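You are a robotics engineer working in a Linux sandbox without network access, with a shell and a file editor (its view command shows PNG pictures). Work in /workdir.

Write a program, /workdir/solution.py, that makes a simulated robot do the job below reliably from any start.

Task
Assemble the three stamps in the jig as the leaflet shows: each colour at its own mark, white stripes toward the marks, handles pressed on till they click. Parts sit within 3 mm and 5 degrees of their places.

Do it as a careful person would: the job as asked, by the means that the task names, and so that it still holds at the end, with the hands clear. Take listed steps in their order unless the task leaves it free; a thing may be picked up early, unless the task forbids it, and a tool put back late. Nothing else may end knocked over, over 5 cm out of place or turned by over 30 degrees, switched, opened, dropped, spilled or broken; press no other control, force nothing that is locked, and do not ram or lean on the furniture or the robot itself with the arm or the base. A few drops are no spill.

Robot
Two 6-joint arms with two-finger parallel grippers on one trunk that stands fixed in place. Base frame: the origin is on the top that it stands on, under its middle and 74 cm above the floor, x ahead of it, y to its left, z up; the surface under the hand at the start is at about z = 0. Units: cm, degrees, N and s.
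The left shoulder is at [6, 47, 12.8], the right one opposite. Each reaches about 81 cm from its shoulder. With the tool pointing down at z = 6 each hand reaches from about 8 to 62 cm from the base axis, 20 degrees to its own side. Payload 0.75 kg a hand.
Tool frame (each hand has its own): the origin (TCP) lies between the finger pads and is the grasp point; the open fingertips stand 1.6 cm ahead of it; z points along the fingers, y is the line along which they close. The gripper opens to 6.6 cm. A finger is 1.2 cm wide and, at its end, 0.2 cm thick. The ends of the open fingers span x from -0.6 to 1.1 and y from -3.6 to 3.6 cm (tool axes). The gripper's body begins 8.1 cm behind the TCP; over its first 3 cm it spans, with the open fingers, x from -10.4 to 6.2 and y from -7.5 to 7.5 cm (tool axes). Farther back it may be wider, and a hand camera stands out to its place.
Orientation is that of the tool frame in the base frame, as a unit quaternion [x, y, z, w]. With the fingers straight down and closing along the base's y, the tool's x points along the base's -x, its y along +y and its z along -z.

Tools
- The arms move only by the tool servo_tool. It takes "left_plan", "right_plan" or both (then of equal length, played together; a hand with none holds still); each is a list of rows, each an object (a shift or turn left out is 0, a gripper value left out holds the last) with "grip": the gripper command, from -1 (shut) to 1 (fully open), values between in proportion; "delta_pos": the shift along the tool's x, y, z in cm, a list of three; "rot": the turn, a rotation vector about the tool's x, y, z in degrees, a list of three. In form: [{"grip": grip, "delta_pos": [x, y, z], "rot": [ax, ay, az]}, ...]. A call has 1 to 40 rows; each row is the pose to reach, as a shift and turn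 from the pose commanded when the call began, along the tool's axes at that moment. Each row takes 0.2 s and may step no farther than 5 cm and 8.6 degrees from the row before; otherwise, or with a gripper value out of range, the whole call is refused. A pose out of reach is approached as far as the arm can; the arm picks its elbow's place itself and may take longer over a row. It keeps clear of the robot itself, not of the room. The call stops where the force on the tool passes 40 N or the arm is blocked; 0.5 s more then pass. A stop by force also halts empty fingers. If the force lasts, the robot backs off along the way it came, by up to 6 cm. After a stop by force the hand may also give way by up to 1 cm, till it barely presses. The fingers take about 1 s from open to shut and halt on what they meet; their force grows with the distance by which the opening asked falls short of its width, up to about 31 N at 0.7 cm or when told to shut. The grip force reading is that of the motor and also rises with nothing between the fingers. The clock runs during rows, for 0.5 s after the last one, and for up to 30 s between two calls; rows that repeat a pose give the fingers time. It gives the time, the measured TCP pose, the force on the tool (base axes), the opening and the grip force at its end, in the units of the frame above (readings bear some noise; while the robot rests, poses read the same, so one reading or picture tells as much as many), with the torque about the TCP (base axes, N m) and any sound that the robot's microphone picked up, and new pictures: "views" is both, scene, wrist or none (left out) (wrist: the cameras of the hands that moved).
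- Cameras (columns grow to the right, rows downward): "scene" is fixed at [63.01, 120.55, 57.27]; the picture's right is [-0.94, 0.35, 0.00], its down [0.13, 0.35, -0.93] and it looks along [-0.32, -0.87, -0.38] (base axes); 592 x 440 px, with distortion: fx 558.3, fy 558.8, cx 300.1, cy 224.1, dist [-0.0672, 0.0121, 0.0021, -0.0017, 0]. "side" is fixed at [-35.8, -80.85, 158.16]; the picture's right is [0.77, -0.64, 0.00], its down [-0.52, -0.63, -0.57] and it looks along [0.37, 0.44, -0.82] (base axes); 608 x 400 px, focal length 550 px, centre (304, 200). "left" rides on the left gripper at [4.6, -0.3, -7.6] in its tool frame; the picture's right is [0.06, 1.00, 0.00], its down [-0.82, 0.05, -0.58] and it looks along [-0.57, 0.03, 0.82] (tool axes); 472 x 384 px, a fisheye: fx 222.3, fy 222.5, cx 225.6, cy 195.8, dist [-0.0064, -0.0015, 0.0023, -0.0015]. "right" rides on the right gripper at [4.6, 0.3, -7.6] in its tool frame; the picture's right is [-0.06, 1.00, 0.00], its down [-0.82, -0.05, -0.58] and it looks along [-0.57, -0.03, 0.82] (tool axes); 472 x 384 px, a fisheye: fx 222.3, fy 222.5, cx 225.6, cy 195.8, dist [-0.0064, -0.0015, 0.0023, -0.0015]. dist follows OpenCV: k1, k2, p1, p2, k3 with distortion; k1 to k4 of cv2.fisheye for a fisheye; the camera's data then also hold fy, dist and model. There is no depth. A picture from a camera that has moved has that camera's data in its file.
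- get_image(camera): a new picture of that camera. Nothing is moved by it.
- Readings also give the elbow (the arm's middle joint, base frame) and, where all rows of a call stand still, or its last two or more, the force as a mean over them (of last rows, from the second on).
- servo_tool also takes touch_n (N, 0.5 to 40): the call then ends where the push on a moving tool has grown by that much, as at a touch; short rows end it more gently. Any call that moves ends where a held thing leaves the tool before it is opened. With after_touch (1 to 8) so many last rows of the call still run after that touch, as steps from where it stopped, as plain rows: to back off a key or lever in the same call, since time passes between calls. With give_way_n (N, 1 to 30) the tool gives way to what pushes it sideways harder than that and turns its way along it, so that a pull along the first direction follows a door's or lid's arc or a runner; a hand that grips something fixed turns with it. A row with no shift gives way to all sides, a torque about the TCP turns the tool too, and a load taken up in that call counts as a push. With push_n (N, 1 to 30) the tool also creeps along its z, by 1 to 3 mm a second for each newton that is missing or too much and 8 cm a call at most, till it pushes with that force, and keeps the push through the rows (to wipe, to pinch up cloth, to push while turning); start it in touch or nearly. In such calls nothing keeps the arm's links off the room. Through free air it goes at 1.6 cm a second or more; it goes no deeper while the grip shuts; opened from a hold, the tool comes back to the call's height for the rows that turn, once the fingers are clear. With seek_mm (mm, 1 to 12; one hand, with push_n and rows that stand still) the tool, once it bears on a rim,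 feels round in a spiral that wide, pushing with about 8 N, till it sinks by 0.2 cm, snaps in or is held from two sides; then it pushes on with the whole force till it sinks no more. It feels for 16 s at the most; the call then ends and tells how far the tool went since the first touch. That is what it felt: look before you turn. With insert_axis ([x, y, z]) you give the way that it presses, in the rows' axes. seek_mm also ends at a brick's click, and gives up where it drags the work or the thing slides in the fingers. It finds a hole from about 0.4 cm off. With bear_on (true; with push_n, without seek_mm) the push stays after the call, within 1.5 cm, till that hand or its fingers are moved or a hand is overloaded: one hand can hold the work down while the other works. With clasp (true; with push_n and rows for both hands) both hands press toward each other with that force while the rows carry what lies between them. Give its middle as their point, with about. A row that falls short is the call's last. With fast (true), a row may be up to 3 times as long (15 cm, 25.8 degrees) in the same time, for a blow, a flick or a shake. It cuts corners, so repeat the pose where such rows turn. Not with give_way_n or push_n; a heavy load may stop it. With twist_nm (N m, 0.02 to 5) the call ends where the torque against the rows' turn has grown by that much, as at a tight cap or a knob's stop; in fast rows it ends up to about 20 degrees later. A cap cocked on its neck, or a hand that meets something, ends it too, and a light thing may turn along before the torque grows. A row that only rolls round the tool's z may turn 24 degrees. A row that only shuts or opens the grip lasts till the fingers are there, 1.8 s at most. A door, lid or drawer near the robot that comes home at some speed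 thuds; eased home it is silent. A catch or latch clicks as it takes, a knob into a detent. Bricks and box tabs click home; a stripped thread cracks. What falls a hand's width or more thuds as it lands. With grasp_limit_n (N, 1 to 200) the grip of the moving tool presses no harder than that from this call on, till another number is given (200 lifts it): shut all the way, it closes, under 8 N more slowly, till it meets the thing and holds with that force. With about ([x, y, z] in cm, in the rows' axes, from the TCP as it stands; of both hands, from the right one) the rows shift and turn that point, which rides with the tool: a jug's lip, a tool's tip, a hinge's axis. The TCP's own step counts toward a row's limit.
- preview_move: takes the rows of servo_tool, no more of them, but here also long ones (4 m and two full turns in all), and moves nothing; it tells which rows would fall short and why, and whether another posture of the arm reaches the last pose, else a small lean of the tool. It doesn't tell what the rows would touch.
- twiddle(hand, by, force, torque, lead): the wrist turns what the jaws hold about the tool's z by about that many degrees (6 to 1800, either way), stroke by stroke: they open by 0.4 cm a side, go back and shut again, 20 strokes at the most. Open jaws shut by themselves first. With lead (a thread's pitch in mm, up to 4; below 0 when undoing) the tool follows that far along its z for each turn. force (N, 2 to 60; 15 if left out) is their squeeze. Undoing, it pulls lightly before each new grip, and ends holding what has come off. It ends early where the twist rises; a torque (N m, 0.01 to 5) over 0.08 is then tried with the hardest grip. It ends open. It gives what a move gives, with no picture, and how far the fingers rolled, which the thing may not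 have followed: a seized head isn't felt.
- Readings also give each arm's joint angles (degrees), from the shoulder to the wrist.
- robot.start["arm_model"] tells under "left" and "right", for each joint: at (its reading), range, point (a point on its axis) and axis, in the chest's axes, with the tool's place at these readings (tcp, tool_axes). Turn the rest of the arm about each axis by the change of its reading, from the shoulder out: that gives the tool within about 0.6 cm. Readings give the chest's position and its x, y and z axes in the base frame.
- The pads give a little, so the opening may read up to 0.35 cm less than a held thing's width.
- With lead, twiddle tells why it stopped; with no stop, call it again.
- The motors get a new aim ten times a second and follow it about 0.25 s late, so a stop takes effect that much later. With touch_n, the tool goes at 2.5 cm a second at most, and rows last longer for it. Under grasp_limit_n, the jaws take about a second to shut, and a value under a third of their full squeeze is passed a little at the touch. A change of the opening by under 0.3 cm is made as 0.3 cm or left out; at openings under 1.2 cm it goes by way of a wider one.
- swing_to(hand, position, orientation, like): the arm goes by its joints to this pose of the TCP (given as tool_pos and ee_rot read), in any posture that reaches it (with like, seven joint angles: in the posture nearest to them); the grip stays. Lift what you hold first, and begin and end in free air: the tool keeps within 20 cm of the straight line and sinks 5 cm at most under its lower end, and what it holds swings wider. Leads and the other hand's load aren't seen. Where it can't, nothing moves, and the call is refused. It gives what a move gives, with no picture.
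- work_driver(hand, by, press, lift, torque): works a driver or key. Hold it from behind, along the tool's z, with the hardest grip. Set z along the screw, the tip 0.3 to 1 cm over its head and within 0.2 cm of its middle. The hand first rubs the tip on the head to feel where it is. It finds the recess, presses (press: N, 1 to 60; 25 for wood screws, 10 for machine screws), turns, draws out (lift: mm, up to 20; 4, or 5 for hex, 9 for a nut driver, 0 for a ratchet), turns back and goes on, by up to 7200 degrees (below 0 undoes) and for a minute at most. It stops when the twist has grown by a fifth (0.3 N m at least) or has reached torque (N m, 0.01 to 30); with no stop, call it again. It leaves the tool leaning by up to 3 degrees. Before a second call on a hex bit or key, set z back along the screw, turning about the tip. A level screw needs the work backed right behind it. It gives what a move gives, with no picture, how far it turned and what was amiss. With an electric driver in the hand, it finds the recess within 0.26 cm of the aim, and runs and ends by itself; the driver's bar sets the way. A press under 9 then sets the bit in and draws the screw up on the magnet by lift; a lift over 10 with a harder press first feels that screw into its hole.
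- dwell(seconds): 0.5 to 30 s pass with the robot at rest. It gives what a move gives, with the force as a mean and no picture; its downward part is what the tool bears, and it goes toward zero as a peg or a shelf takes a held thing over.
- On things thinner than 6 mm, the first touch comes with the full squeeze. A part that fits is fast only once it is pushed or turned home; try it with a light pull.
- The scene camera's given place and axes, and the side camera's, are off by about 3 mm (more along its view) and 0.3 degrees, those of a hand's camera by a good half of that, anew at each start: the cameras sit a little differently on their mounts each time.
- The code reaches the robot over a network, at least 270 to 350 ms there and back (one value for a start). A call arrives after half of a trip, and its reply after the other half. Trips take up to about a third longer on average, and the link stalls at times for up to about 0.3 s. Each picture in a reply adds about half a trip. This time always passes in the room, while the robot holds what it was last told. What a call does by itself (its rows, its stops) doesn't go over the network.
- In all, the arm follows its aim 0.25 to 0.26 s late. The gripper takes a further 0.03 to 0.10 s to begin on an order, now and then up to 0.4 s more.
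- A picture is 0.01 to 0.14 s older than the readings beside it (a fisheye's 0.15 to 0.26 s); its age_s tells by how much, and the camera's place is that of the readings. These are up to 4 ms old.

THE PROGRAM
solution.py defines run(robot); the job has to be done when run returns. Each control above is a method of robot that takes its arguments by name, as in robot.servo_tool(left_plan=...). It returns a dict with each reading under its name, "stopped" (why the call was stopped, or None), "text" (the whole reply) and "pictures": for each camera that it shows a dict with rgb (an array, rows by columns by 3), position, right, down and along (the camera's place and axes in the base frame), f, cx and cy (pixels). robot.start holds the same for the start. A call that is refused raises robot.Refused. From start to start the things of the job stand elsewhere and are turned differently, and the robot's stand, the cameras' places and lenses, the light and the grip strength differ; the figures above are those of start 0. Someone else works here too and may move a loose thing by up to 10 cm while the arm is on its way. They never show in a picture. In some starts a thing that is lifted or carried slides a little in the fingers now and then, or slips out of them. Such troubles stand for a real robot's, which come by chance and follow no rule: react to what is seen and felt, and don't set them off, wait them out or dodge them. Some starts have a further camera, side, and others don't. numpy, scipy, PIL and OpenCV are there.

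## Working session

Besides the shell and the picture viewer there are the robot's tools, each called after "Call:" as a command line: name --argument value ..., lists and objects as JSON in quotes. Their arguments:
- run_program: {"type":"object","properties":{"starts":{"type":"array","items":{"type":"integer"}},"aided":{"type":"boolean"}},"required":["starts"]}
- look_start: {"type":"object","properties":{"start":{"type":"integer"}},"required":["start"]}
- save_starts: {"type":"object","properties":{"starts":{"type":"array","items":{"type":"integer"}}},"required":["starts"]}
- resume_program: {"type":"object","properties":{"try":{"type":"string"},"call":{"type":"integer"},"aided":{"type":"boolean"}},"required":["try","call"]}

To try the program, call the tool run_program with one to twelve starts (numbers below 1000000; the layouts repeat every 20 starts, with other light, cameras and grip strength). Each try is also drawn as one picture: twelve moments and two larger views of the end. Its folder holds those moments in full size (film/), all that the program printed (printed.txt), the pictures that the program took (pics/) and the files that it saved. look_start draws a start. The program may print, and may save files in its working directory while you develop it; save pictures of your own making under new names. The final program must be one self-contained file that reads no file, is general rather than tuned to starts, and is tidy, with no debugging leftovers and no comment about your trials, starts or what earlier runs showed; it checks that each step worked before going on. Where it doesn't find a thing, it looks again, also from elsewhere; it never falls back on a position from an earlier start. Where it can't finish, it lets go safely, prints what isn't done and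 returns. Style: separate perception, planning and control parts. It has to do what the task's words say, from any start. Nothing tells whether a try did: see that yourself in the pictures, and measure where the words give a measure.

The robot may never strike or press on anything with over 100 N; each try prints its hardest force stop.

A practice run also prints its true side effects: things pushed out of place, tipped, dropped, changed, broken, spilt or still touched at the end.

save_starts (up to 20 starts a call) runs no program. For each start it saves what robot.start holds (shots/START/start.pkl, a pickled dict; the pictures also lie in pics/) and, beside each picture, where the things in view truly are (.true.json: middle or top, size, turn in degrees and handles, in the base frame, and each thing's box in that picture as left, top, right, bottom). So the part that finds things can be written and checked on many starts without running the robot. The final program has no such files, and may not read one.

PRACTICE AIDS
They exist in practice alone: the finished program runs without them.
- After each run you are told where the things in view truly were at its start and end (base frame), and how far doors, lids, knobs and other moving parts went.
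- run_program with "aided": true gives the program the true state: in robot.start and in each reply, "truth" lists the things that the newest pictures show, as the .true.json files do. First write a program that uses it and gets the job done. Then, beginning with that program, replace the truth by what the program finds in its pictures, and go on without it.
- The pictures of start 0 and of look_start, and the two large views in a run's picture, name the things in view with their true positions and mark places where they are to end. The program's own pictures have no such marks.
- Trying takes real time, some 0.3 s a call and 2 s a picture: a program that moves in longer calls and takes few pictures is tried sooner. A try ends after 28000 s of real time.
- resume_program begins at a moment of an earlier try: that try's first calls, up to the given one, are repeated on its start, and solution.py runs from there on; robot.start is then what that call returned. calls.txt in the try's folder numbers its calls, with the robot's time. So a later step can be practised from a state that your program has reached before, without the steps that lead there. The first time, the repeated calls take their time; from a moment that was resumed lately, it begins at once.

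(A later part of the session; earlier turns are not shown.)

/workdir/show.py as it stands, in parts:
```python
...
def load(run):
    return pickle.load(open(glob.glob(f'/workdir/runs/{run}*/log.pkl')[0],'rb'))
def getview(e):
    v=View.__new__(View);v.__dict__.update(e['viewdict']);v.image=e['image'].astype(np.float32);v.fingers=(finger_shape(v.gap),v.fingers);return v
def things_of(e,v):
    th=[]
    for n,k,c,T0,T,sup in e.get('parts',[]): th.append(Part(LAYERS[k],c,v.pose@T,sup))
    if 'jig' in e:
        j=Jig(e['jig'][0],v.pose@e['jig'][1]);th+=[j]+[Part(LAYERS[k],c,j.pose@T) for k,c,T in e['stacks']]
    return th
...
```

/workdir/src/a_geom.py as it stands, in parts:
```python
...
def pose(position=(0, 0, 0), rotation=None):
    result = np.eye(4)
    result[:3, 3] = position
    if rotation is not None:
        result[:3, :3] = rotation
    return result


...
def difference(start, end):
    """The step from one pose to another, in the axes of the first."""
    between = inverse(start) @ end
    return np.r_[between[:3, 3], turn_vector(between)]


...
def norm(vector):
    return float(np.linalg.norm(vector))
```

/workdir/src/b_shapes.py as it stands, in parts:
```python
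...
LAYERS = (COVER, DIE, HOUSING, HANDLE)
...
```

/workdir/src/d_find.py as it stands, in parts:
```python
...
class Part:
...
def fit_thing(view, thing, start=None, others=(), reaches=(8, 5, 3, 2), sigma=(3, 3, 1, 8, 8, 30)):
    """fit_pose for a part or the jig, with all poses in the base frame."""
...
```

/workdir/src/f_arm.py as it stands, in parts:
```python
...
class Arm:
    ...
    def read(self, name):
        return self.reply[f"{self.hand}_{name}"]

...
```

```bash
cd /workdir && cat src/g_job.py tail.py; cat ed.py st.py
```

```text
# ------------------------------------------------------------------- the job


@dataclass
class Hold:
    """A part in the fingers."""
    arm: Arm
    part: Part
    in_hand: np.ndarray      # its pose in the tool's frame

    @property
    def pose(self):
        return self.arm.pose @ self.in_hand

    def tool_for(self, place):
        return place @ inverse(self.in_hand)


class Job:
    """Builds the three stamps layer by layer, and checks each step."""

    ROUNDS = 18              # of taking a part, for each layer

    def __init__(self, robot):
        self.robot = robot
        self.arms = [Arm(robot, "left"), Arm(robot, "right")]
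        self.working = self.arms[0]
        self.hold = None
        self.jig = None                  # as the working hand saw it last
        self.loose = []                  # the parts that lie about
        self.stacks = [[], [], []]       # the parts in each pocket, with their poses in the jig's frame
        self.clicked = set()             # the pockets whose handles are pressed home

    # -- what is known

    def built(self):
        return [Part(part.kind, part.colour, self.jig.pose @ part.pose) for stack in self.stacks for part in stack]

    def things(self):
        return [self.jig, *self.built(), *self.loose]

    def seat(self, kind, slot):
        """Where a part is to rest, in the jig's frame: on the middle of the part that guides it."""
        if kind is COVER:
            return flat(POCKET_X, (slot - 1) * PITCH, kind.seat)
        guide = self.stacks[slot][0 if kind is DIE else 1].pose
        return flat(*guide[:2, 3], kind.seat, yaw_of(guide))

    def candidates(self, kind, slot):
        return [part for part in self.loose
                if part.kind is kind and (not kind.striped or part.colour == self.jig.colours[slot])]

    # -- getting about

    def safe_height(self, arm):
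        """A height of the TCP at which the fingers and their load pass over everything."""
        tallest = max([5.0] + [part.pose[2, 3] + part.kind.top for stack in self.stacks for part in stack])
        return tallest + 2.2 + FINGERTIPS + (1.5 if arm.load else 0)

    def go(self, arm, goal):
        for other in self.arms:
            if other is not arm:
                self.park(other)
        self.working = arm
        arm.travel(goal, self.safe_height(arm), self.jig.pose[0, 3] + ROOM_BEHIND_JIG if self.jig else np.inf)

    def park(self, arm):
        if not arm.parked:
            self.working = arm
            arm.travel(arm.home, self.safe_height(arm), arm.home[0, 3] + 2 * HAND_RADIUS)
            arm.swing_to(arm.home)
            arm.parked = True

    def over_pocket(self, slot, height):
        """The pose from which the camera looks straight into a pocket, past the fingers and their load."""
        return self.jig.pose @ pose((POCKET_X + 3, (slot - 1) * PITCH, height), DOWN)

    # -- looking

    def locate_jig(self):
        """Each hand finds the jig, and learns from it how it leans."""
        for arm in self.arms:
            places = [(35, 4), (35, -3), (27, 4), (43, 10), (35, 16), (20, 4), (27, 18)]
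            if self.jig:
                places.insert(0, (self.jig.pose[0, 3] + 1, max(self.jig.pose[1, 3] * arm.side, 0)))
            for x, y in places:
                self.go(arm, pose((x, y * arm.side, 17), DOWN))
                arm.look()
                arm.calibrate()
                view = arm.view()
                jig = find_jig(view)
                if jig:
                    self.jig = Jig(jig.colours, arm.level_by(view, jig.pose))
                    break
        if not self.jig:
            raise Trouble("the jig was not found")

    def see_jig(self, arm, view, others=()):
        """Finds the jig's exact pose in a close view."""
        best = None
        for x, y in ((0, 0), (0.6, 0), (-0.6, 0), (0, 0.7), (0, -0.7), (0, 1.4), (0, -1.4)):
            fit = fit_jig(view, self.jig, self.jig.pose @ flat(x, y, 0), sum(self.stacks, []), others)
            best = fit if best is None or fit.support > best.support else best
            if best.support > 0.75:
                break
        note("jig", best.support, difference(self.jig.pose, best.pose)) if best.support < 0.7 else None
        if best.support < 0.5:
            raise Trouble("the jig does not show where it was")
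        self.jig.pose = arm.level_by(view, best.pose)

    def scan(self, view):
        """Renews what is known of the loose parts under the camera; returns those that it sees."""
        found = [part for part in find_parts(view, [self.jig, *self.built()]) if part.support > 0.45]
        for part in found:
            part.support *= np.interp(view.slant(part.middle), (25, 45), (1, 0.6))
        kept = []
        for old in self.loose:
            rivals = [part for part in found if norm(part.middle[:2] - old.middle[:2]) < 3]
            plain = view.slant(old.middle) < 25 and view.shows(apply(old.pose, ring(6, 8, 1))).all()
            if rivals and not plain and old.support > rivals[0].support + 0.05:
                found.remove(rivals[0])
                kept.append(old)
            elif not rivals and not plain:
                kept.append(old)
        self.loose = kept + found
        return found

    def survey(self, enough, shift=0.0):
        """Looks over both sides of the jig, till enough() says that what is wanted has been seen."""
        for arm in self.arms:
            for x in (49, 38, 27, 16):
                if enough():
                    return
                self.go(arm, pose((x - abs(shift) / 3, self.jig.pose[1, 3] + arm.side * (30 + shift), 21), DOWN))
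                self.scan(arm.look())

    def search(self, kind, slots):
        for shift in (0, -13, 11, -24):
            self.survey(lambda: any(self.candidates(kind, slot) for slot in slots), shift)

    def see_load(self, view):
        """Finds how the held part sits in the fingers now."""
        hold = self.hold
        hold.part.pose = view.tool @ hold.in_hand
        track_held(view, hold.part, [self.jig, *self.built()])
        note("held", difference(pose(rotation=DOWN), inverse(view.tool) @ hold.part.pose), hold.part.support)
        if hold.part.support < 0.3:
            raise Trouble(f"the {hold.part.name} does not sit in the fingers as it should")
        hold.in_hand = inverse(view.tool) @ hold.part.pose

    def see_jig_and_load(self):
        view = self.hold.arm.look()
        self.hold.part.pose = self.hold.pose
        self.see_jig(self.hold.arm, view, [self.hold.part])
        self.see_load(view)
        return view

    # -- taking a part

    def grasps(self, part, slot):
        return plan_grasps(part, self.jig.pose @ self.seat(part.kind, slot), self.arms, self.jig, self.things())

    def choose(self, kind, slots):
        """The pocket and the grasp that are easiest to do next."""
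        options = [(grasp.cost + 6 * max(0, 0.65 - part.support), slot, grasp) for slot in slots
                   for part in self.candidates(kind, slot) for grasp in self.grasps(part, slot)[:1]]
        return min(options, key=lambda option: option[0])[1:] if options else (None, None)

    def inspect(self, grasp, slot):
        """Looks at a part from close by, and returns the grasp that suits it as it lies now."""
        for _ in range(3):
            arm, old = grasp.arm, grasp.part
            self.go(arm, grasp.lookout)
            view = arm.look()
            self.loose.remove(old)
            seen = [part for part in self.scan(view) if part in self.candidates(old.kind, slot)]
            if not seen:
                raise Trouble(f"the {old.name} is not where it was")
            part = min(seen, key=lambda part: norm(part.middle - old.middle))
            options = self.grasps(part, slot)
            if not options:
                raise Trouble(f"the {part.name} is out of reach")
            here = [option for option in options if option.arm is arm and option.cost < options[0].cost + 1
                    and abs(difference(view.tool, option.lookout)[5]) < 25]
            grasp = (here or options)[0]
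            if here and view.slant(part.middle) < 25:
                break
        return grasp

    def pick(self, grasp):
        """Takes a part, steering by the camera."""
        arm, part = grasp.arm, grasp.part
        others = [thing for thing in self.things()
                  if thing is not part and norm(thing.pose[:2, 3] - part.pose[:2, 3]) < 9]
        arm.set_gap(grasp.gap)
        hover = part.kind.height - part.kind.tips + 0.8
        for back in (4.0, hover, hover, hover):
            part.pose = levelled(part)
            arm.settle(grasp.pose @ pose((0, 0, -back)), 0.12, 1 if back > hover else 2)
            track(arm.look(), part, others)
            if part.support < 0.35:
                raise Trouble(f"the {part.name} is no longer under the hand")
            part.pose = levelled(part)
            miss = difference(arm.pose, grasp.pose)
            if back == hover and abs(miss[0]) < 0.25 and abs(miss[1]) < 0.18 and abs(miss[5]) < 2.5:
                break
        else:
            raise Trouble(f"the hand does not come to rest over the {part.name}")
        arm.shift(grasp.pose[:3, 2] * miss[2], 0.6)
        note("at grasp", difference(arm.pose, grasp.pose), part.support)
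        if difference(arm.pose, grasp.pose)[2] > 0.45:
            raise Trouble(f"the fingers met something beside the {part.name}")
        in_hand = inverse(grasp.on_part)
        in_hand[[0, 2], 3] = (inverse(arm.pose) @ part.pose)[[0, 2], 3]
        arm.grip(grasp.width)
        self.loose.remove(part)
        self.hold = Hold(arm, part, in_hand)
        arm.shift(-3 * grasp.pose[:3, 2])

    # -- putting it down

    def put_aside(self):
        """Sets the held part down where either hand can take it well."""
        hold, arm = self.hold, self.hold.arm
        place = plan_stopover(arm, self.arms, hold.in_hand, self.things())
        if place is None:
            raise Trouble(f"there is no free place for the {hold.part.name}")
        place = raised(place, self.jig.pose[2, 3])
        self.go(arm, hold.tool_for(raised(place, 4)))
        self.see_load(arm.look())
        arm.settle(hold.tool_for(raised(place, 1.5)), 0.3, 2)
        arm.touch_down(0.8, 2.8)
        note("set down", hold.pose[:3, 3], arm.read("ft_force"))
        hold.part.pose = hold.pose
        self.loose.append(hold.part)
        self.let_go(arm)

    def let_go(self, arm):
        self.hold = None
        arm.set_gap(min(OPENING, arm.read("finger_gap") + 1.6))
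        arm.shift((0, 0, 4.5), 1.2)

    def insert(self, slot):
        """Brings the held part to its seat."""
        hold, arm, kind = self.hold, self.hold.arm, self.hold.part.kind
        if hold.in_hand[0, 0] > 0:
            hold.in_hand = hold.in_hand @ flat(0, 0, 0, 180)
        self.go(arm, self.over_pocket(slot, self.safe_height(arm)))
        refit_stack(self.see_jig_and_load(), self.jig, self.stacks[slot], [hold.part])
        entry = raised(self.seat(kind, slot), kind.entry - kind.seat)
        for attempt in range(5):
            arm.stroke(hold.tool_for(self.jig.pose @ raised(entry, 1.5)))
            self.see_jig_and_load()
            self.line_up(entry)
            if self.enter(slot):
                return
            arm.shift((0, 0, 3), 1.0)
        raise Trouble(f"the {hold.part.name} does not go in")

    def line_up(self, entry):
        """Brings the held part to rest just over its entry."""
        def misfit():
            x, y, z, roll, pitch, yaw = difference(self.jig.pose @ entry, self.hold.pose)
            note("  misfit", [x, y, z, roll, pitch, yaw])
            return max(abs(x) + 0.05 * abs(yaw), abs(y) + 0.03 * abs(yaw), 0.03 * np.hypot(roll, pitch))

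        for count, tolerance in enumerate(np.linspace(0.045, 0.09, 12)):
            self.hold.arm.stroke(self.hold.tool_for(self.jig.pose @ raised(entry, 0.5)))
            if misfit() < tolerance or count % 4 == 3:
                self.see_jig_and_load()
                if misfit() < tolerance + 0.015:
                    return

    def enter(self, slot):
        """Lowers the lined-up part; whether it went down to its seat."""
        arm, kind = self.hold.arm, self.hold.part.kind

        def miss():
            return difference(self.jig.pose @ self.seat(kind, slot), self.hold.pose)

        depth = kind.entry - kind.seat
        arm.shift((0, 0, depth - 0.75 - miss()[2]), 0.2)
        self.see_jig_and_load()
        note("sunk", miss()[2] - depth, miss(), arm.read("ft_force"))
        if miss()[2] > depth - 0.15:
            return False
        arm.shift((0, 0, -max(0, miss()[2]) - 0.15), 0.3)
        self.see_jig_and_load()
        note("in", miss(), arm.read("ft_force"))
        return miss()[2] < max(0.25, depth - 0.6) and norm(miss()[3:5]) < 5

    def check_seat(self, arm, part, slot):
        """Looks at a part that was let go; returns its offset from its seat."""
        arm.travel(self.over_pocket(slot, part.kind.seat + part.kind.top + 5.5), 0)
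        view = arm.look()
        seat = self.seat(part.kind, slot)
        part.pose = self.jig.pose @ seat
        self.see_jig(arm, view, [part])
        part.pose = self.jig.pose @ seat
        track(view, part, [self.jig, *self.built()])
        miss = difference(self.jig.pose @ seat, part.pose)
        note("seat", miss, part.support)
        if part.support < 0.4 or norm(miss[:2]) > 0.25 or abs(miss[2]) > 0.3 or norm(miss[3:]) > 5:
            self.loose.append(part)
            raise Trouble(f"the {part.name} is not seated")
        return miss

    def press(self, slot):
        """Presses a handle with the shut fingers till it clicks."""
        top = self.stacks[slot][-1].pose @ pose((0, 0, HANDLE.height))
        arm = min(self.arms, key=lambda arm: (not serves(arm, self.arms, self.jig.pose @ top), arm is not self.working))
        self.go(arm, self.over_pocket(slot, top[2, 3] + 5.5))
        self.see_jig(arm, arm.look())
        arm.set_gap(0.0)
        arm.settle(self.jig.pose @ top @ pose((FINGER_X, 0, FINGERTIPS + 0.8), DOWN), 0.15)
        arm.sounds.clear()
        arm.touch_down(0.6, 1.8)
        force = 0
        while not arm.heard("snap", "click") and force < 80 and arm.read("ft_force")[2] < 34:
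            arm.bear_down(5)
            force += 5
        note("press", force, arm.pose[:3, 3], arm.read("ft_force"), arm.sounds)
        if arm.heard("snap", "click"):
            self.clicked.add(slot)
            arm.bear_down(5)
        arm.shift((0, 0, 5))
        arm.set_gap(OPENING)
        if slot not in self.clicked:
            raise Trouble(f"the {self.stacks[slot][-1].name} does not click")

    # -- the order of the work

    def add_part(self, kind, slots):
        """Brings one part into the jig, or to a place from where it can go there."""
        self.search(kind, slots)
        slot, grasp = self.choose(kind, slots)
        if grasp is None:
            raise Trouble(f"no {kind.name} was found within reach")
        grasp = self.inspect(grasp, slot)
        arm, part = grasp.arm, grasp.part
        note("take", part.name, slot, arm.hand, grasp.quarter, grasp.direct, grasp.cost, part.pose[:3, 3], tilt_of(part.pose))
        self.pick(grasp)
        if not grasp.direct:
            self.put_aside()
            return
        self.insert(slot)
        self.let_go(arm)
        miss = self.check_seat(arm, part, slot)
        self.stacks[slot].append(Part(kind, part.colour, self.seat(kind, slot) @ flat(*miss[:2], 0, miss[5])))

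    def recover(self):
        """Gets the hand clear and empty after a trouble, and looks at what lies under it."""
        arm = self.working
        if not arm.load:
            self.hold = None
            if arm.read("finger_gap") > 1:
                arm.set_gap(min(OPENING, arm.read("finger_gap") + 1.6))
        arm.shift((0, 0, max(1, self.safe_height(arm) - arm.command[2, 3])))
        arm.swing_to(raised(arm.reading, 1))
        if self.hold:
            self.put_aside()
        arm.set_gap(OPENING)
        if self.jig:
            self.go(arm, pose((*arm.pose[:2, 3], 19), DOWN))
            self.scan(arm.look())

    def attempt(self, action, *arguments):
        """Does a step; after a trouble it gets ready for the next try."""
        for _ in range(4):
            try:
                return action(*arguments)
            except (Trouble, self.robot.Refused) as trouble:
                note("TROUBLE", trouble, self.working.reading[:3, 3])
                print(f"Trouble: {trouble}.")
                action, arguments = self.recover, ()

    def work(self):
        for arm in self.arms:
            arm.swing_to(arm.home)
            arm.parked = True
        self.locate_jig()
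        self.survey(lambda: False)
        note("loose", [(p.name, p.middle, p.support) for p in self.loose if p.support < 0.6], len(self.loose))
        for layer, kind in enumerate(LAYERS):
            for _ in range(self.ROUNDS):
                unpressed = [slot for slot, stack in enumerate(self.stacks)
                             if len(stack) == len(LAYERS) and slot not in self.clicked]
                slots = [slot for slot, stack in enumerate(self.stacks) if len(stack) == layer]
                if unpressed:
                    self.attempt(self.press, unpressed[0])
                elif slots:
                    self.attempt(self.add_part, kind, slots)
            if any(len(stack) <= layer for stack in self.stacks):
                break
        for arm in self.arms:
            self.park(arm)
        print([len(stack) for stack in self.stacks], self.clicked)


def run(robot):
    Job(robot).work()


# ---- development only
import pickle as _pk, traceback as _tb, time as _tm
_LOG=[];_NOTES=[];_S={'calls':0,'t':0}
def _f(a):
    if isinstance(a,(np.ndarray,list,tuple)): return '['+' '.join(_f(x) for x in a)+']'
    if isinstance(a,(float,np.floating)): return '%.2f'%a
    return str(a)
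def note(*a):
    _NOTES.append('c%d p%d '%(_S['calls'],len(_LOG)-1)+' '.join(_f(x) for x in a))
class _Rob:
    def __init__(s,r): s._r=r
    def __getattr__(s,n):
        v=getattr(s._r,n)
        if n in('servo_tool','get_image','swing_to','preview_move','dwell'):
            def f(**k):
                _S['calls']+=1;r=v(**k);_S['t']=r.get('t',_S['t'])
                x=[l for l in r['text'].split('\n') if l and not l.startswith(('left_','right_','chest','t:','left joints','right joints'))]
                x=[l for l in x if 'png' not in l and 'picture' not in l and 'truth' not in l]
                if x: note('TEXT',' | '.join(x)[:300])
                return r
            return f
        return v
_look=Arm.look
def _look2(s):
    v=_look(s)
    tr=[t for t in s.reply.get('truth') or [] if norm(np.array(t['centre'][:2])-s.reading[:2,3])<2.5 and 'jig' not in t['name'] and 'board' not in t['name']]
    _LOG.append(dict(image=v.image.astype(np.uint8),view=v,hand=s.hand,truth=s.reply.get('truth'),call=_S['calls'],reading=s.reading))
    if tr: note('      TRUTH',[(t['name'][:9],t['centre'],t['yaw'],t['tilt']) for t in tr])
    return v
Arm.look=_look2
def _wrap(name):
    g=globals()[name]
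    def f(view,part,*a):
        T=part.pose.copy();r=g(view,part,*a)
        _LOG[-1].setdefault('parts',[]).append((name,LAYERS.index(part.kind),part.colour,inverse(view.pose)@T,inverse(view.pose)@part.pose,part.support));return r
    globals()[name]=f
_wrap('track');_wrap('track_held')
_sj=Job.see_jig
def _sj2(s,arm,view,*a):
    _LOG[-1]['stacks']=[(LAYERS.index(p.kind),p.colour,p.pose.copy()) for st in s.stacks for p in st]
    try: return _sj(s,arm,view,*a)
    finally: _LOG[-1]['jig']=(s.jig.colours,inverse(view.pose)@s.jig.pose);_LOG[-1]['view']=view
Job.see_jig=_sj2
_st=Arm.stroke
def _st2(s,goal):
    _st(s,goal)
    if _VERBOSE: note('  stroke',difference(goal,s.pose),s.lead)
Arm.stroke=_st2
_VERBOSE=False
_run=run
def run(robot):
    t=_tm.process_time()
    try: _run(_Rob(robot))
    except Exception: _NOTES.append(_tb.format_exc());print(_tb.format_exc()[-600:])
    for e in _LOG:
        d=dict(e.pop('view').__dict__);d.pop('image');d['fingers']=d['fingers'][1];e['viewdict']=d
    _pk.dump(_LOG,open('log.pkl','wb'));open('notes.txt','w').write('\n'.join(_NOTES)+'\n')
    print('calls',_S['calls'],'pics',len(_LOG),'cpu %.0f'%(_tm.process_time()-t))
def sub(f,a,b,n=1):
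    f='/workdir/'+f if '/' in f or f=='tail.py' else __import__('glob').glob('/workdir/src/'+f+'*')[0]
    s=open(f).read();assert s.count(a)>=1,(f,a);open(f,'w').write(s.replace(a,b) if n==0 else s.replace(a,b,n))
def between(f,a,b,new):
    f='/workdir/'+f if '/' in f or f=='tail.py' else __import__('glob').glob('/workdir/src/'+f+'*')[0]
    s=open(f).read();i=s.index(a);j=s.index(b,i+1) if b else len(s);open(f,'w').write(s[:i]+new+s[j:])
import glob,re,sys,numpy as np
np.set_printoptions(precision=2,suppress=True,linewidth=200)
D={}
def vec(l,i=0): return np.array(re.findall(r'\[([-\d. ]+)\]',l)[i].split(),float)
for f in sorted(sum([glob.glob(f'/workdir/runs/{a}*/notes.txt') for a in sys.argv[1:]],[])):
    kind=None;last=None;n=dict(take=0,sunk=0,stroke=0,staged=0);ev=[]
    for l in open(f):
        w=l.split()
        if len(w)<3: continue
        if w[2]=='take':
            kind=[k for k in('cover','die','housing','handle') if k in l][0];last=None;n['take']+=1;first=True
            n['staged']+='False' in l;side=re.search(r'(left|right) [13] ',l)
        if w[2]=='misfit': n['stroke']+=1
        if w[2]=='sunk': n['sunk']+=1;D.setdefault((kind,'sunk'),[]).append(np.r_[float(w[3]),vec(l)[:2]])
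        if w[2] in('in','seat'): D.setdefault((kind,w[2]),[]).append(np.r_[vec(l),float(w[-1]) if w[2]=='seat' else vec(l,1)[2]])
        if w[2:4]==['at','grasp']: D.setdefault((kind,'grasp'),[]).append(np.r_[vec(l),float(w[-1])])
        if w[2]=='held':
            v=vec(l)
            if last is None and not side: D.setdefault((kind,'held'),[]).append(np.r_[v[:5],float(w[-1])])
            if last is not None and (np.abs(v-last)[:3].max()>.15 or abs(v[4]-last[4])>3 and not side): ev.append(f'{w[0]} slid {kind} {(v-last)[:5]}')
            last=v
        if w[2] in('TROUBLE','Traceback') or 'thud' in l: ev.append(l.strip()[:110])
    print(f.split('/')[-2],n,*['\n    '+e for e in ev[:8]])
if len(sys.argv)>1 and not __import__('os').environ.get('Q'):
  for k in sorted(D,key=lambda k:k[::-1]):
    a=np.array(D[k]);print(k,len(a),'med',np.median(a,0),'sd',a.std(0),*(['min %.2f'%a[:,-1].min()] if k[1] in('seat','held','grasp') else []))
```

```bash
cd /workdir && ls runs runs/015_start100 runs/015_start104 | head -80; ls shots; nproc; free -g; cat show.py dev.py
```

```text
runs:
002_start4
003_start4
004_start0
004_start5
005_start0
005_start3
005_start4
006_start5
007_start21
007_start26
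007_start29
007_start37
008_start26
009_start26
010_start26
011_start26
012_start26
013_start26
014_start26
015_start100
015_start101
015_start102
015_start103
015_start104
015_start105

runs/015_start100:
calls.txt
film
film.png
log.pkl
notes.txt
pics
printed.txt
solution.py

runs/015_start104:
calls.txt
film
film.png
log.pkl
notes.txt
pics
printed.txt
solution.py
0
1
10
11
12
13
14
15
16
17
18
19
2
3
4
5
6
7
8
9
2
               total        used        free      shared  buff/cache   available
Mem:               3           0           3           0           0           3
Swap:              0           0           0
exec(open('/workdir/dev.py').read())
def load(run):
    return pickle.load(open(glob.glob(f'/workdir/runs/{run}*/log.pkl')[0],'rb'))
def getview(e):
    v=View.__new__(View);v.__dict__.update(e['viewdict']);v.image=e['image'].astype(np.float32);v.fingers=(finger_shape(v.gap),v.fingers);return v
def things_of(e,v):
    th=[]
    for n,k,c,T0,T,sup in e.get('parts',[]): th.append(Part(LAYERS[k],c,v.pose@T,sup))
    if 'jig' in e:
        j=Jig(e['jig'][0],v.pose@e['jig'][1]);th+=[j]+[Part(LAYERS[k],c,j.pose@T) for k,c,T in e['stacks']]
    return th
if __name__=='__main__':
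    L=load(sys.argv[1]);sc=int(sys.argv[2]);cols=int(sys.argv[3]);ims=[];raw=os.environ.get('RAW')
    x0,y0,x1,y1=map(int,os.environ.get('BOX','60,130,420,384').split(','))
    for i in map(int,sys.argv[4:]):
        e=L[i];v=getview(e);im=draw(v,[] if raw else things_of(e,v),sc)[y0*sc:y1*sc,x0*sc:x1*sc].copy();cv2.putText(im,str(i),(3,14),0,.5,(0,255,0),1);ims.append(im)
    sheet(ims,cols)
import glob,pickle,time,sys,os
for _f in sorted(glob.glob('/workdir/src/*.py')): exec(compile(open(_f).read(),_f,'exec'))
def note(*a): pass
np.set_printoptions(precision=2,suppress=True,linewidth=200)
def toolpose(r,h): return pose(r[h+'_tool_pos'],Rotation.from_quat(r[h+'_ee_rot']).as_matrix())
def mkview(r,h=None):
    h=h or r['hand'];return View(r['pictures'][h],toolpose(r,h),inverse(toolpose(r,h))@camera_pose(r['pictures'][h]),r[h+'_finger_gap'])
def draw(view,things,sc=3,size=None,reach=2,others=(),label=False):
    im=cv2.resize(view.image.astype(np.uint8)[:,:,::-1],None,fx=sc,fy=sc,interpolation=cv2.INTER_CUBIC)
    C=inverse(view.pose);txt=[]
    for th in things:
      T=C@th.pose
      p=probe_edges(view,th.shape,T,[view.fingers]+[(o.shape,C@o.pose) for o in list(things)+list(others) if o is not th],2,7.)
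      if len(p.points):
        f,c=find_edges(view,p,reach)
        for px,a,ff,cc,sp in zip(p.pixels,p.across,f,c,p.span):
          t=a[::-1]*(1,-1)*sp*.3;q=lambda u:tuple(np.round(((u+.5)*sc-.5)*16).astype(int))
          cv2.line(im,q(px-t),q(px+t),(0,255,255) if cc>.3 and abs(ff)<1 else (255,0,255),1,cv2.LINE_AA,4)
      if label and hasattr(th,'kind'): txt.append((view.project(T[:3,3])*sc,'%s %.2f'%(th.kind.name[:3],th.support)))
    if size:
        c=(view.project(apply(C@things[0].pose,[[0,0,1.]]))[0]*sc).astype(int);w,h=size[0]*sc//2,size[1]*sc//2
        im=cv2.copyMakeBorder(im,h,h,w,w,cv2.BORDER_CONSTANT);c=np.clip(c,0,[472*sc-1,384*sc-1]);im=im[c[1]:c[1]+2*h,c[0]:c[0]+2*w]
    im=im[::-1,::-1].copy()
    for p,t in txt: cv2.putText(im,t,(int(im.shape[1]-p[0]),int(im.shape[0]-p[1])),0,.4,(255,0,0),1)
    return im
def sheet(ims,cols,out='/workdir/v/a.png'):
    ims=list(ims)
    while len(ims)%cols: ims.append(ims[0]*0)
    cv2.imwrite(out,np.vstack([np.hstack(ims[i:i+cols]) for i in range(0,len(ims),cols)]))
def true_parts(things):
    out=[]
    for t in things:
        n=t['name'];k=COVER if 'dust' in n else DIE if 'die h' in n else HOUSING if 'housing' in n else HANDLE if 'stamp handle' in n else None
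        if k is None: continue
        c=WHITE if k is COVER else DARK if k is HOUSING else {v:k for k,v in COLOURS.items()}[n.split()[0]]
        p=Part(k,c,flat(*t['centre'][:2],t['centre'][2]-k.top/2,t['yaw']+90));p.tilt=t['tilt'];out.append(p)
    return out
```

View /workdir/start0/pics/000_scene.png

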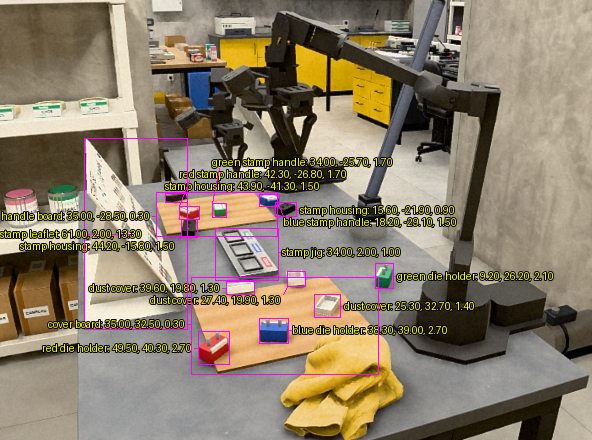

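```bash
cd /workdir && python st.py 014 015; grep -v TRUTH runs/015_start100/notes.txt | sed -n 1,60p | cut -c1-170
```

```text
c28 p9 loose [[green handle [34.76 -26.00 1.71] 0.59]] 12
c32 p10 take dust cover 1 left 2 True 0.25 [25.45 32.22 0.66] 5.67
c38 p12 at grasp [-0.07 0.06 0.10 -0.01 0.06 -0.12] 0.88
c43 p13 held [-0.24 0.01 -2.32 0.03 -1.20 -0.05] 0.74
c45 p14 held [-0.26 0.01 -2.28 0.04 -1.47 -0.04] 0.40
c46 p14   misfit [0.03 0.08 0.49 0.36 -0.09 -0.18]
c47 p14   misfit [0.10 -0.09 0.74 -0.10 -0.09 -0.16]
c48 p14   misfit [0.00 -0.02 0.44 -0.09 -0.09 -0.05]
c49 p15 held [-0.25 0.02 -2.36 0.03 -1.32 -0.07] 0.51
c49 p15   misfit [-0.01 0.00 0.33 -0.15 0.11 -0.14]
c51 p16 held [-0.24 0.04 -2.35 0.02 -1.39 -0.08] 0.42
c51 p16 sunk -0.22 [0.05 -0.03 0.26 -0.54 -0.18 0.00] [0.50 -0.20 4.00]
c53 p17 held [-0.23 0.04 -2.37 0.01 -1.56 -0.09] 0.44
c53 p17 in [0.06 -0.03 -0.01 -0.63 -0.35 0.02] [1.20 -1.90 7.80]
c57 p18 seat [0.02 0.08 -0.36 -0.10 1.61 0.44] 0.76
c57 p18 TROUBLE the dust cover is not seated [37.08 1.52 7.50]
c66 p20 take dust cover 1 left 0 True 0.35 [27.17 19.24 0.58] 8.78
c73 p22 at grasp [0.09 -0.20 0.07 0.72 0.18 0.22] 0.86
c78 p23 held [-0.47 0.00 -2.32 -0.02 -0.51 0.08] 0.55
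c80 p24 held [-0.44 0.01 -2.38 -0.04 -0.12 0.12] 0.66
c81 p24   misfit [0.41 0.18 1.00 -0.30 -0.29 0.27]
c82 p24   misfit [0.19 0.11 1.03 -0.18 -0.17 0.04]
c83 p24   misfit [0.12 0.04 1.00 -0.41 -0.29 -0.07]
c84 p24   misfit [0.03 0.02 1.01 -0.29 -0.18 0.16]
c85 p25 held [-0.45 0.01 -2.39 -0.07 0.08 0.18] 0.63
c85 p25   misfit [0.03 0.05 1.01 -0.21 -0.03 0.20]
c87 p26 held [-0.43 0.02 -2.36 -0.01 -0.15 0.10] 0.63
c87 p26 sunk 0.96 [0.27 -0.32 1.44 -1.42 -1.05 0.33] [1.20 -2.10 24.90]
c90 p27 held [-0.43 0.04 -2.36 0.04 -0.27 -0.02] 0.67
c91 p27   misfit [0.03 -0.12 0.98 -0.58 -0.27 -0.23]
c92 p27   misfit [-0.01 -0.11 0.98 -0.35 -0.38 -0.35]
c93 p27   misfit [0.17 -0.09 1.00 -0.35 -0.38 -0.01]
c94 p27   misfit [0.14 -0.07 0.99 -0.46 -0.39 0.11]
c95 p28 held [-0.42 0.05 -2.36 0.08 -0.76 -0.07] 0.64
c95 p28   misfit [0.13 -0.03 0.99 -0.49 -0.93 0.04]
c96 p28   misfit [0.19 0.02 0.99 -0.26 -0.13 0.16]
c97 p28   misfit [0.15 -0.02 0.98 -0.38 -0.13 0.05]
c98 p28   misfit [0.28 -0.00 0.98 -0.37 -0.13 0.39]
c99 p28   misfit [0.29 0.06 0.98 -0.26 -0.36 0.39]
c100 p29 held [-0.42 0.05 -2.35 0.10 -0.97 -0.12] 0.63
c100 p29   misfit [0.30 0.06 0.99 -0.27 -0.53 0.31]
c101 p29   misfit [0.24 0.01 0.97 -0.39 -0.41 -0.03]
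c102 p29   misfit [0.23 -0.02 0.95 -0.39 -0.41 0.08]
c103 p29   misfit [0.17 0.00 0.94 -0.50 -0.53 -0.03]
c104 p29   misfit [0.21 0.01 0.93 -0.39 -0.53 -0.03]
c105 p30 held [-0.42 0.05 -2.31 0.10 -1.92 -0.11] 0.61
c105 p30   misfit [0.20 -0.00 1.00 -0.34 -1.29 0.01]
c107 p31 held [-0.39 0.05 -2.33 0.15 -1.75 -0.17] 0.66
c107 p31 sunk 0.92 [0.36 -0.29 1.40 -1.30 -1.74 0.04] [1.60 -0.60 34.30]
c110 p32 held [-0.39 0.03 -2.47 0.10 -1.34 0.02] 0.69
c111 p32   misfit [0.21 -0.08 0.81 -0.39 -0.32 0.00]
c112 p32   misfit [0.13 -0.10 0.79 -0.27 -0.20 -0.00]
c113 p32   misfit [0.12 -0.00 0.82 -0.27 -0.20 -0.00]
c114 p32   misfit [0.04 -0.13 0.79 -0.28 0.03 -0.34]
c115 p33 held [-0.39 0.04 -2.29 0.11 -2.55 0.02] 0.67
c115 p33   misfit [0.06 -0.10 0.95 -0.40 -1.33 -0.19]
c116 p33   misfit [0.13 -0.03 0.92 -0.27 -0.42 0.27]
c117 p33   misfit [0.16 0.02 0.91 -0.28 -0.41 -0.19]
c118 p33   misfit [0.15 -0.01 0.91 -0.39 -0.07 0.05]
c119 p33   misfit [0.11 -0.03 0.89 -0.28 -0.07 -0.19]Traceback (most recent call last):
  File "/workdir/st.py", line 15, in <module>
    if w[2] in('in','seat'): D.setdefault((kind,w[2]),[]).append(np.r_[vec(l),float(w[-1]) if w[2]=='seat' else vec(l,1)[2]])
                                                                                                                ~~~^^^^^
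  File "/workdir/st.py", line 4, in vec
    def vec(l,i=0): return np.array(re.findall(r'\[([-\d. ]+)\]',l)[i].split(),float)
                                    ~~~~~~~~~~~~~~~~~~~~~~~~~~~~~~~^^^
IndexError: list index out of range
```

```bash
cd /workdir && python st.py 015_start10{1,2,3,4,5}; BOX=120,90,350,300 python show.py 015_start100 2 3 16 17 18; cp v/a.png v/b.png;  RAW=1 BOX=120,90,350,300 python show.py 015_start100 2 3 16 17 18; python -c "
import cv2,numpy as np
cv2.imwrite('v/a.png',np.vstack([cv2.imread('v/a.png'),cv2.imread('v/b.png')]))"
```

```text
015_start101 {'take': 17, 'sunk': 13, 'stroke': 65, 'staged': 5} 
    c56 slid cover [ 0.04 -0.01 -0.25 -0.05  0.4 ] 
    c58 slid cover [ 0.02  0.03  0.26 -0.03 -2.4 ] 
    c177 slid cover [ 0.02  0.   -0.25 -0.02  1.78]
015_start102 {'take': 18, 'sunk': 14, 'stroke': 111, 'staged': 6}
015_start103 {'take': 18, 'sunk': 12, 'stroke': 62, 'staged': 6} 
    c72 slid cover [ 0.08  0.   -0.38  0.02  1.24] 
    c175 slid cover [ 0.09  0.01 -0.32  0.01  0.25] 
    c180 slid cover [ 0.01 -0.01  0.16  0.02 -1.55] 
    c184 slid cover [-0.08  0.   -0.21 -0.01  3.21]
015_start104 {'take': 19, 'sunk': 18, 'stroke': 100, 'staged': 6} 
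    c561 p152 TROUBLE the green handle does not go in [34.63 -10.97 9.01]
015_start105 {'take': 19, 'sunk': 12, 'stroke': 62, 'staged': 7} 
    c47 slid cover [-0.02 -0.01 -0.2   0.01  0.51] 
    c52 slid cover [  0.56   0.    -0.32  -0.07 -19.23] 
    c54 slid cover [-0.53 -0.   -0.13 -0.01 18.92]
('cover', 'grasp') 25 med [-0.02 -0.02  0.07 -0.02  0.04 -0.01  0.84] sd [0.09 0.1  0.09 0.22 0.22 0.31 0.04] min 0.76
('die', 'grasp') 24 med [ 0.01 -0.01  0.08  0.04  0.02 -0.09  0.9 ] sd [0.08 0.1  0.07 0.25 0.26 0.25 0.02] min 0.86
('handle', 'grasp') 23 med [-0.01  0.02  0.08 -0.07  0.05  0.01  0.81] sd [0.1  0.07 0.08 0.27 0.22 0.27 0.1 ] min 0.56
('housing', 'grasp') 19 med [-0.02  0.05  0.06  0.05 -0.03  0.01  0.83] sd [0.07 0.09 0.08 0.26 0.25 0.2  0.08] min 0.67
('cover', 'held') 23 med [-0.35  0.   -2.32 -0.02 -0.19  0.68] sd [0.08 0.01 0.09 0.47 0.49 0.06] min 0.54
('die', 'held') 21 med [-0.32  0.   -3.17  0.03  0.08  0.86] sd [0.1  0.01 0.2  0.4  0.38 0.04] min 0.80
('handle', 'held') 21 med [-0.37 -0.01 -2.46 -0.01 -0.04  0.76] sd [0.12 0.01 0.11 0.27 0.61 0.06] min 0.62
('housing', 'held') 19 med [-0.35 -0.01 -2.29 -0.03  0.4   0.78] sd [0.07 0.01 0.17 0.28 0.4  0.05] min 0.71
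('cover', 'in') 16 med [ 0.03  0.03  0.04 -0.03 -0.77  0.02 10.1 ] sd [0.05 0.12 0.17 0.52 1.33 0.17 3.05]
('die', 'in') 15 med [-0.03  0.06  0.02 -0.22 -0.43  0.01  6.3 ] sd [0.03 0.08 0.07 0.45 0.52 0.21 1.61]
('handle', 'in') 15 med [-0.02  0.04  0.08  0.15 -0.13 -0.01  7.  ] sd [0.05 0.06 0.09 0.45 0.49 0.17 2.35]
('housing', 'in') 15 med [-0.08  0.02 -0.03 -0.07 -0.3  -0.07  5.7 ] sd [0.02 0.07 0.07 0.33 0.48 0.18 1.71]
('cover', 'seat') 15 med [-0.03  0.   -0.04 -0.07  0.57 -0.03  0.87] sd [0.03 0.03 0.08 0.47 0.94 0.22 0.03] min 0.82
('die', 'seat') 15 med [ 0.    0.   -0.02 -0.28 -0.63  0.11  0.88] sd [0.03 0.07 0.03 0.41 0.43 0.25 0.04] min 0.78
('handle', 'seat') 15 med [-0.01  0.03  0.07 -0.03  1.08  0.    0.87] sd [0.05 0.04 0.04 0.17 0.47 0.2  0.02] min 0.84
('housing', 'seat') 15 med [-0.09  0.03 -0.1   0.04  0.52 -0.21  0.91] sd [0.04 0.05 0.05 0.35 0.37 0.39 0.05] min 0.81
('cover', 'sunk') 17 med [-0.42  0.02  0.  ] sd [0.17 0.04 0.11]
('die', 'sunk') 17 med [-0.57 -0.05 -0.01] sd [0.24 0.05 0.09]
('handle', 'sunk') 20 med [-0.48 -0.03  0.03] sd [0.25 0.07 0.08]
('housing', 'sunk') 15 med [-0.61 -0.03  0.02] sd [0.16 0.03 0.06]
```

View /workdir/v/a.png

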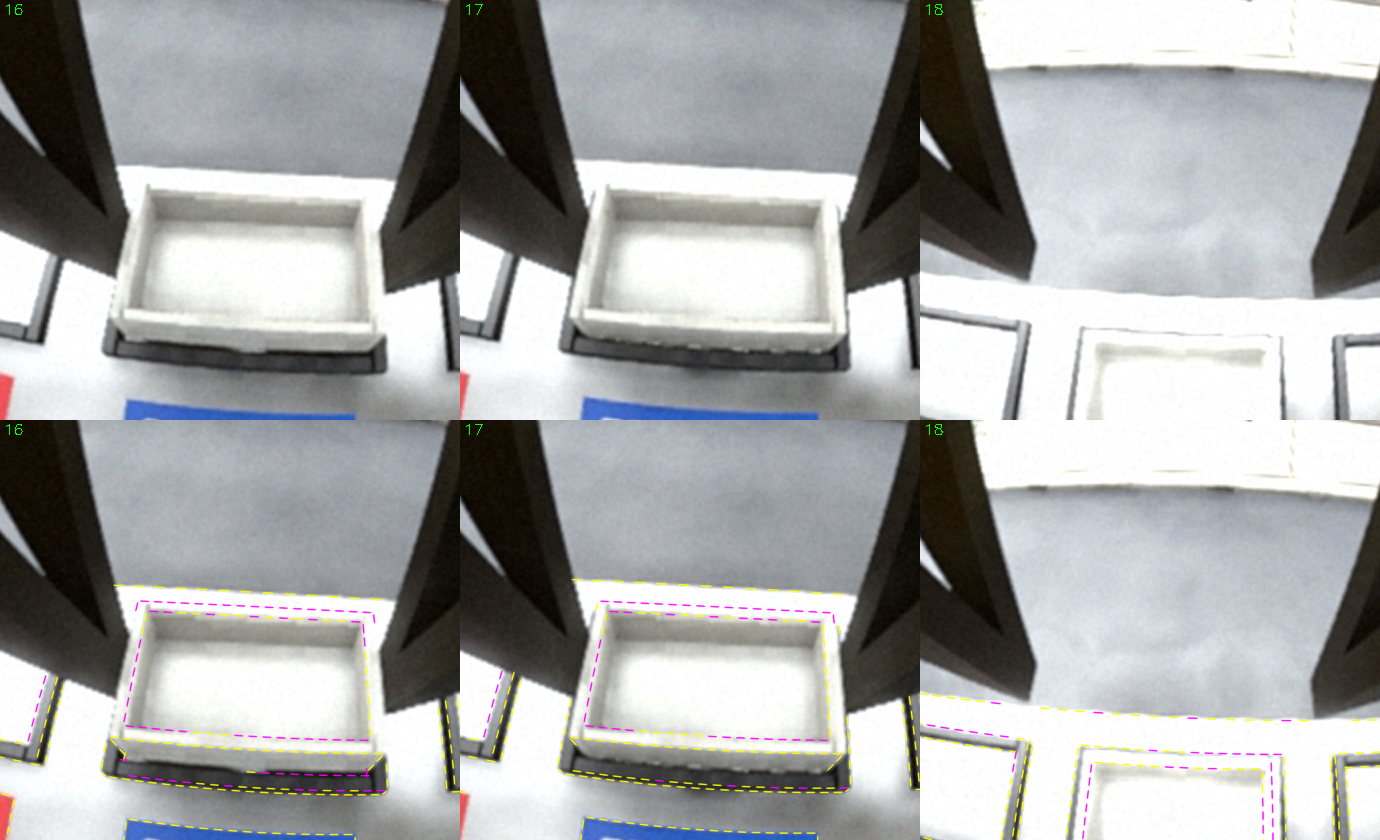

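```bash
cd /workdir && cat > t_held.py <<'E'
exec(open('/workdir/show.py').read().split("if __name__")[0])
for run in sys.argv[1:]:
    L=load(run)
    for i,e in enumerate(L):
        for n,k,c,T0,T,sup in e.get('parts',[]):
            if n!='track_held': continue
            d=difference(T0,T)
            if norm(d[:3])<0.13 and abs(d[4])<2.5: continue
            v=getview(e);oth=[t for t in things_of(dict(e,parts=[]),v)]
            p=Part(LAYERS[k],c,v.pose@T0)
            f0=fit_thing(v,p,None,oth,(3,2,2),np.array([0.08, 0.03, 0.08, 0.3, 1.0, 0.3]))
            f1=fit_thing(v,p,v.pose@T,oth,(2,),np.array([0.02, 0.03, 0.02, 0.3, .3, 0.3]))
            print(run[-3:],i,p.kind.name,d[[0,2,4]],'steady %.2f %.0f'%(f0.support,f0.amount),'won %.2f %.0f'%(f1.support,f1.amount))
E
python t_held.py 015_start10{1,2,3,4,5}; BOX=120,120,350,330 python show.py 015_start105 2 3 14 15 16 17 18 19; grep -n "p1[4-9] " runs/015_start105/notes.txt | grep -v misfit | cut -c1-150
```

```text
101 17 dust cover [ 0.04 -0.25  0.4 ] steady 0.43 24 won 0.43 26
101 18 dust cover [ 0.02  0.26 -2.4 ] steady 0.44 27 won 0.58 30
101 47 dust cover [ 0.01 -0.25  1.78] steady 0.51 22 won 0.66 29
101 63 die holder [0.07 0.13 0.63] steady 0.91 89 won 0.92 89
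102 125 housing [-0.02 -0.34  0.62] steady 0.76 42 won 0.78 43
102 145 handle [ 0.03  0.16 -0.62] steady 0.95 74 won 0.96 75
102 149 handle [0.06 0.12 0.27] steady 0.84 85 won 0.85 85
102 164 handle [ 0.04 -0.15  0.57] steady 0.85 87 won 0.85 87
103 19 dust cover [ 0.08 -0.38  1.24] steady 0.47 23 won 0.58 26
103 44 dust cover [ 0.09 -0.32  0.25] steady 0.42 21 won 0.44 25
103 45 dust cover [ 0.02  0.16 -1.54] steady 0.54 36 won 0.56 37
103 47 dust cover [-0.09 -0.21  3.21] steady 0.42 23 won 0.53 28
103 63 die holder [0.08 0.12 0.25] steady 0.86 61 won 0.87 62
103 89 housing [ 0.06  0.13 -0.01] steady 0.74 40 won 0.74 40
103 108 housing [0.03 0.16 0.4 ] steady 0.81 53 won 0.82 53
103 127 handle [0.02 0.08 0.07] steady 0.95 89 won 0.96 89
103 141 handle [ 0.16  0.16 -0.72] steady 0.80 86 won 0.80 86
104 26 dust cover [-0.   -0.17  1.31] steady 0.72 52 won 0.73 53
104 57 die holder [-0.12 -0.81  0.72] steady 0.33 22 won 0.91 57
104 101 housing [0.12 0.07 0.62] steady 0.88 57 won 0.88 58
104 110 housing [ 0.02  0.14 -0.15] steady 0.84 55 won 0.84 55
104 125 handle [ 0.11  0.14 -0.36] steady 0.81 87 won 0.82 88
104 173 handle [0.01 0.14 0.62] steady 0.82 84 won 0.82 82
105 14 dust cover [-0.02 -0.2   0.52] steady 0.66 45 won 0.67 45
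105 15 dust cover [  0.56  -0.31 -19.23] steady 0.48 22 won 0.65 41
105 16 dust cover [-0.54  0.04 18.93] steady 0.24 13 won 0.64 29
105 24 dust cover [-0.   -0.18 -0.  ] steady 0.73 45 won 0.76 46
105 52 die holder [0.09 0.12 0.42] steady 0.92 83 won 0.93 83
105 66 die holder [0.07 0.12 0.24] steady 0.93 85 won 0.93 85
105 79 die holder [0.11 0.08 0.08] steady 0.93 84 won 0.93 85
105 106 housing [-0.08 -0.25 -0.7 ] steady 0.82 55 won 0.83 55
105 121 handle [ 0.05  0.15 -0.49] steady 0.84 86 won 0.85 86
105 136 handle [ 0.23  0.34 -1.16] steady 0.75 74 won 0.79 70
9:c47 p14       TRUTH [[dust cove [34.90 5.30 3.50] -90.00 2]]
10:c47 p14 held [-0.30 -0.00 -2.52 -0.05 0.82 0.06] 0.66
15:c52 p15       TRUTH [[dust cove [34.80 5.20 2.70] -90.00 1]]
16:c52 p15 held [0.26 0.00 -2.84 -0.12 -18.41 0.15] 0.68
19:c54 p16       TRUTH [[dust cove [34.60 5.20 3.30] -90.00 18]]
20:c54 p16 held [-0.27 -0.00 -2.97 -0.13 0.51 0.13] 0.60
24:c57 p17       TRUTH [[dust cove [34.70 5.30 3.20] -90.00 2]]
25:c57 p17 held [-0.26 0.01 -2.98 -0.12 0.45 0.09] 0.62
27:c59 p18       TRUTH [[dust cove [34.70 5.20 2.40] -90.00 2]]
28:c59 p18 held [-0.26 0.01 -2.98 -0.11 0.42 0.07] 0.52
29:c59 p18 sunk -0.45 [-0.04 -0.00 0.03 0.31 -0.68 0.21] [0.90 -1.90 3.70]
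30:c61 p19       TRUTH [[dust cove [34.70 5.20 2.20] -90.00 2]]
31:c61 p19 held [-0.26 0.01 -2.98 -0.10 0.42 0.06] 0.53
32:c61 p19 in [-0.04 0.01 -0.14 0.38 -0.61 0.21] [1.00 0.10 3.80]
```

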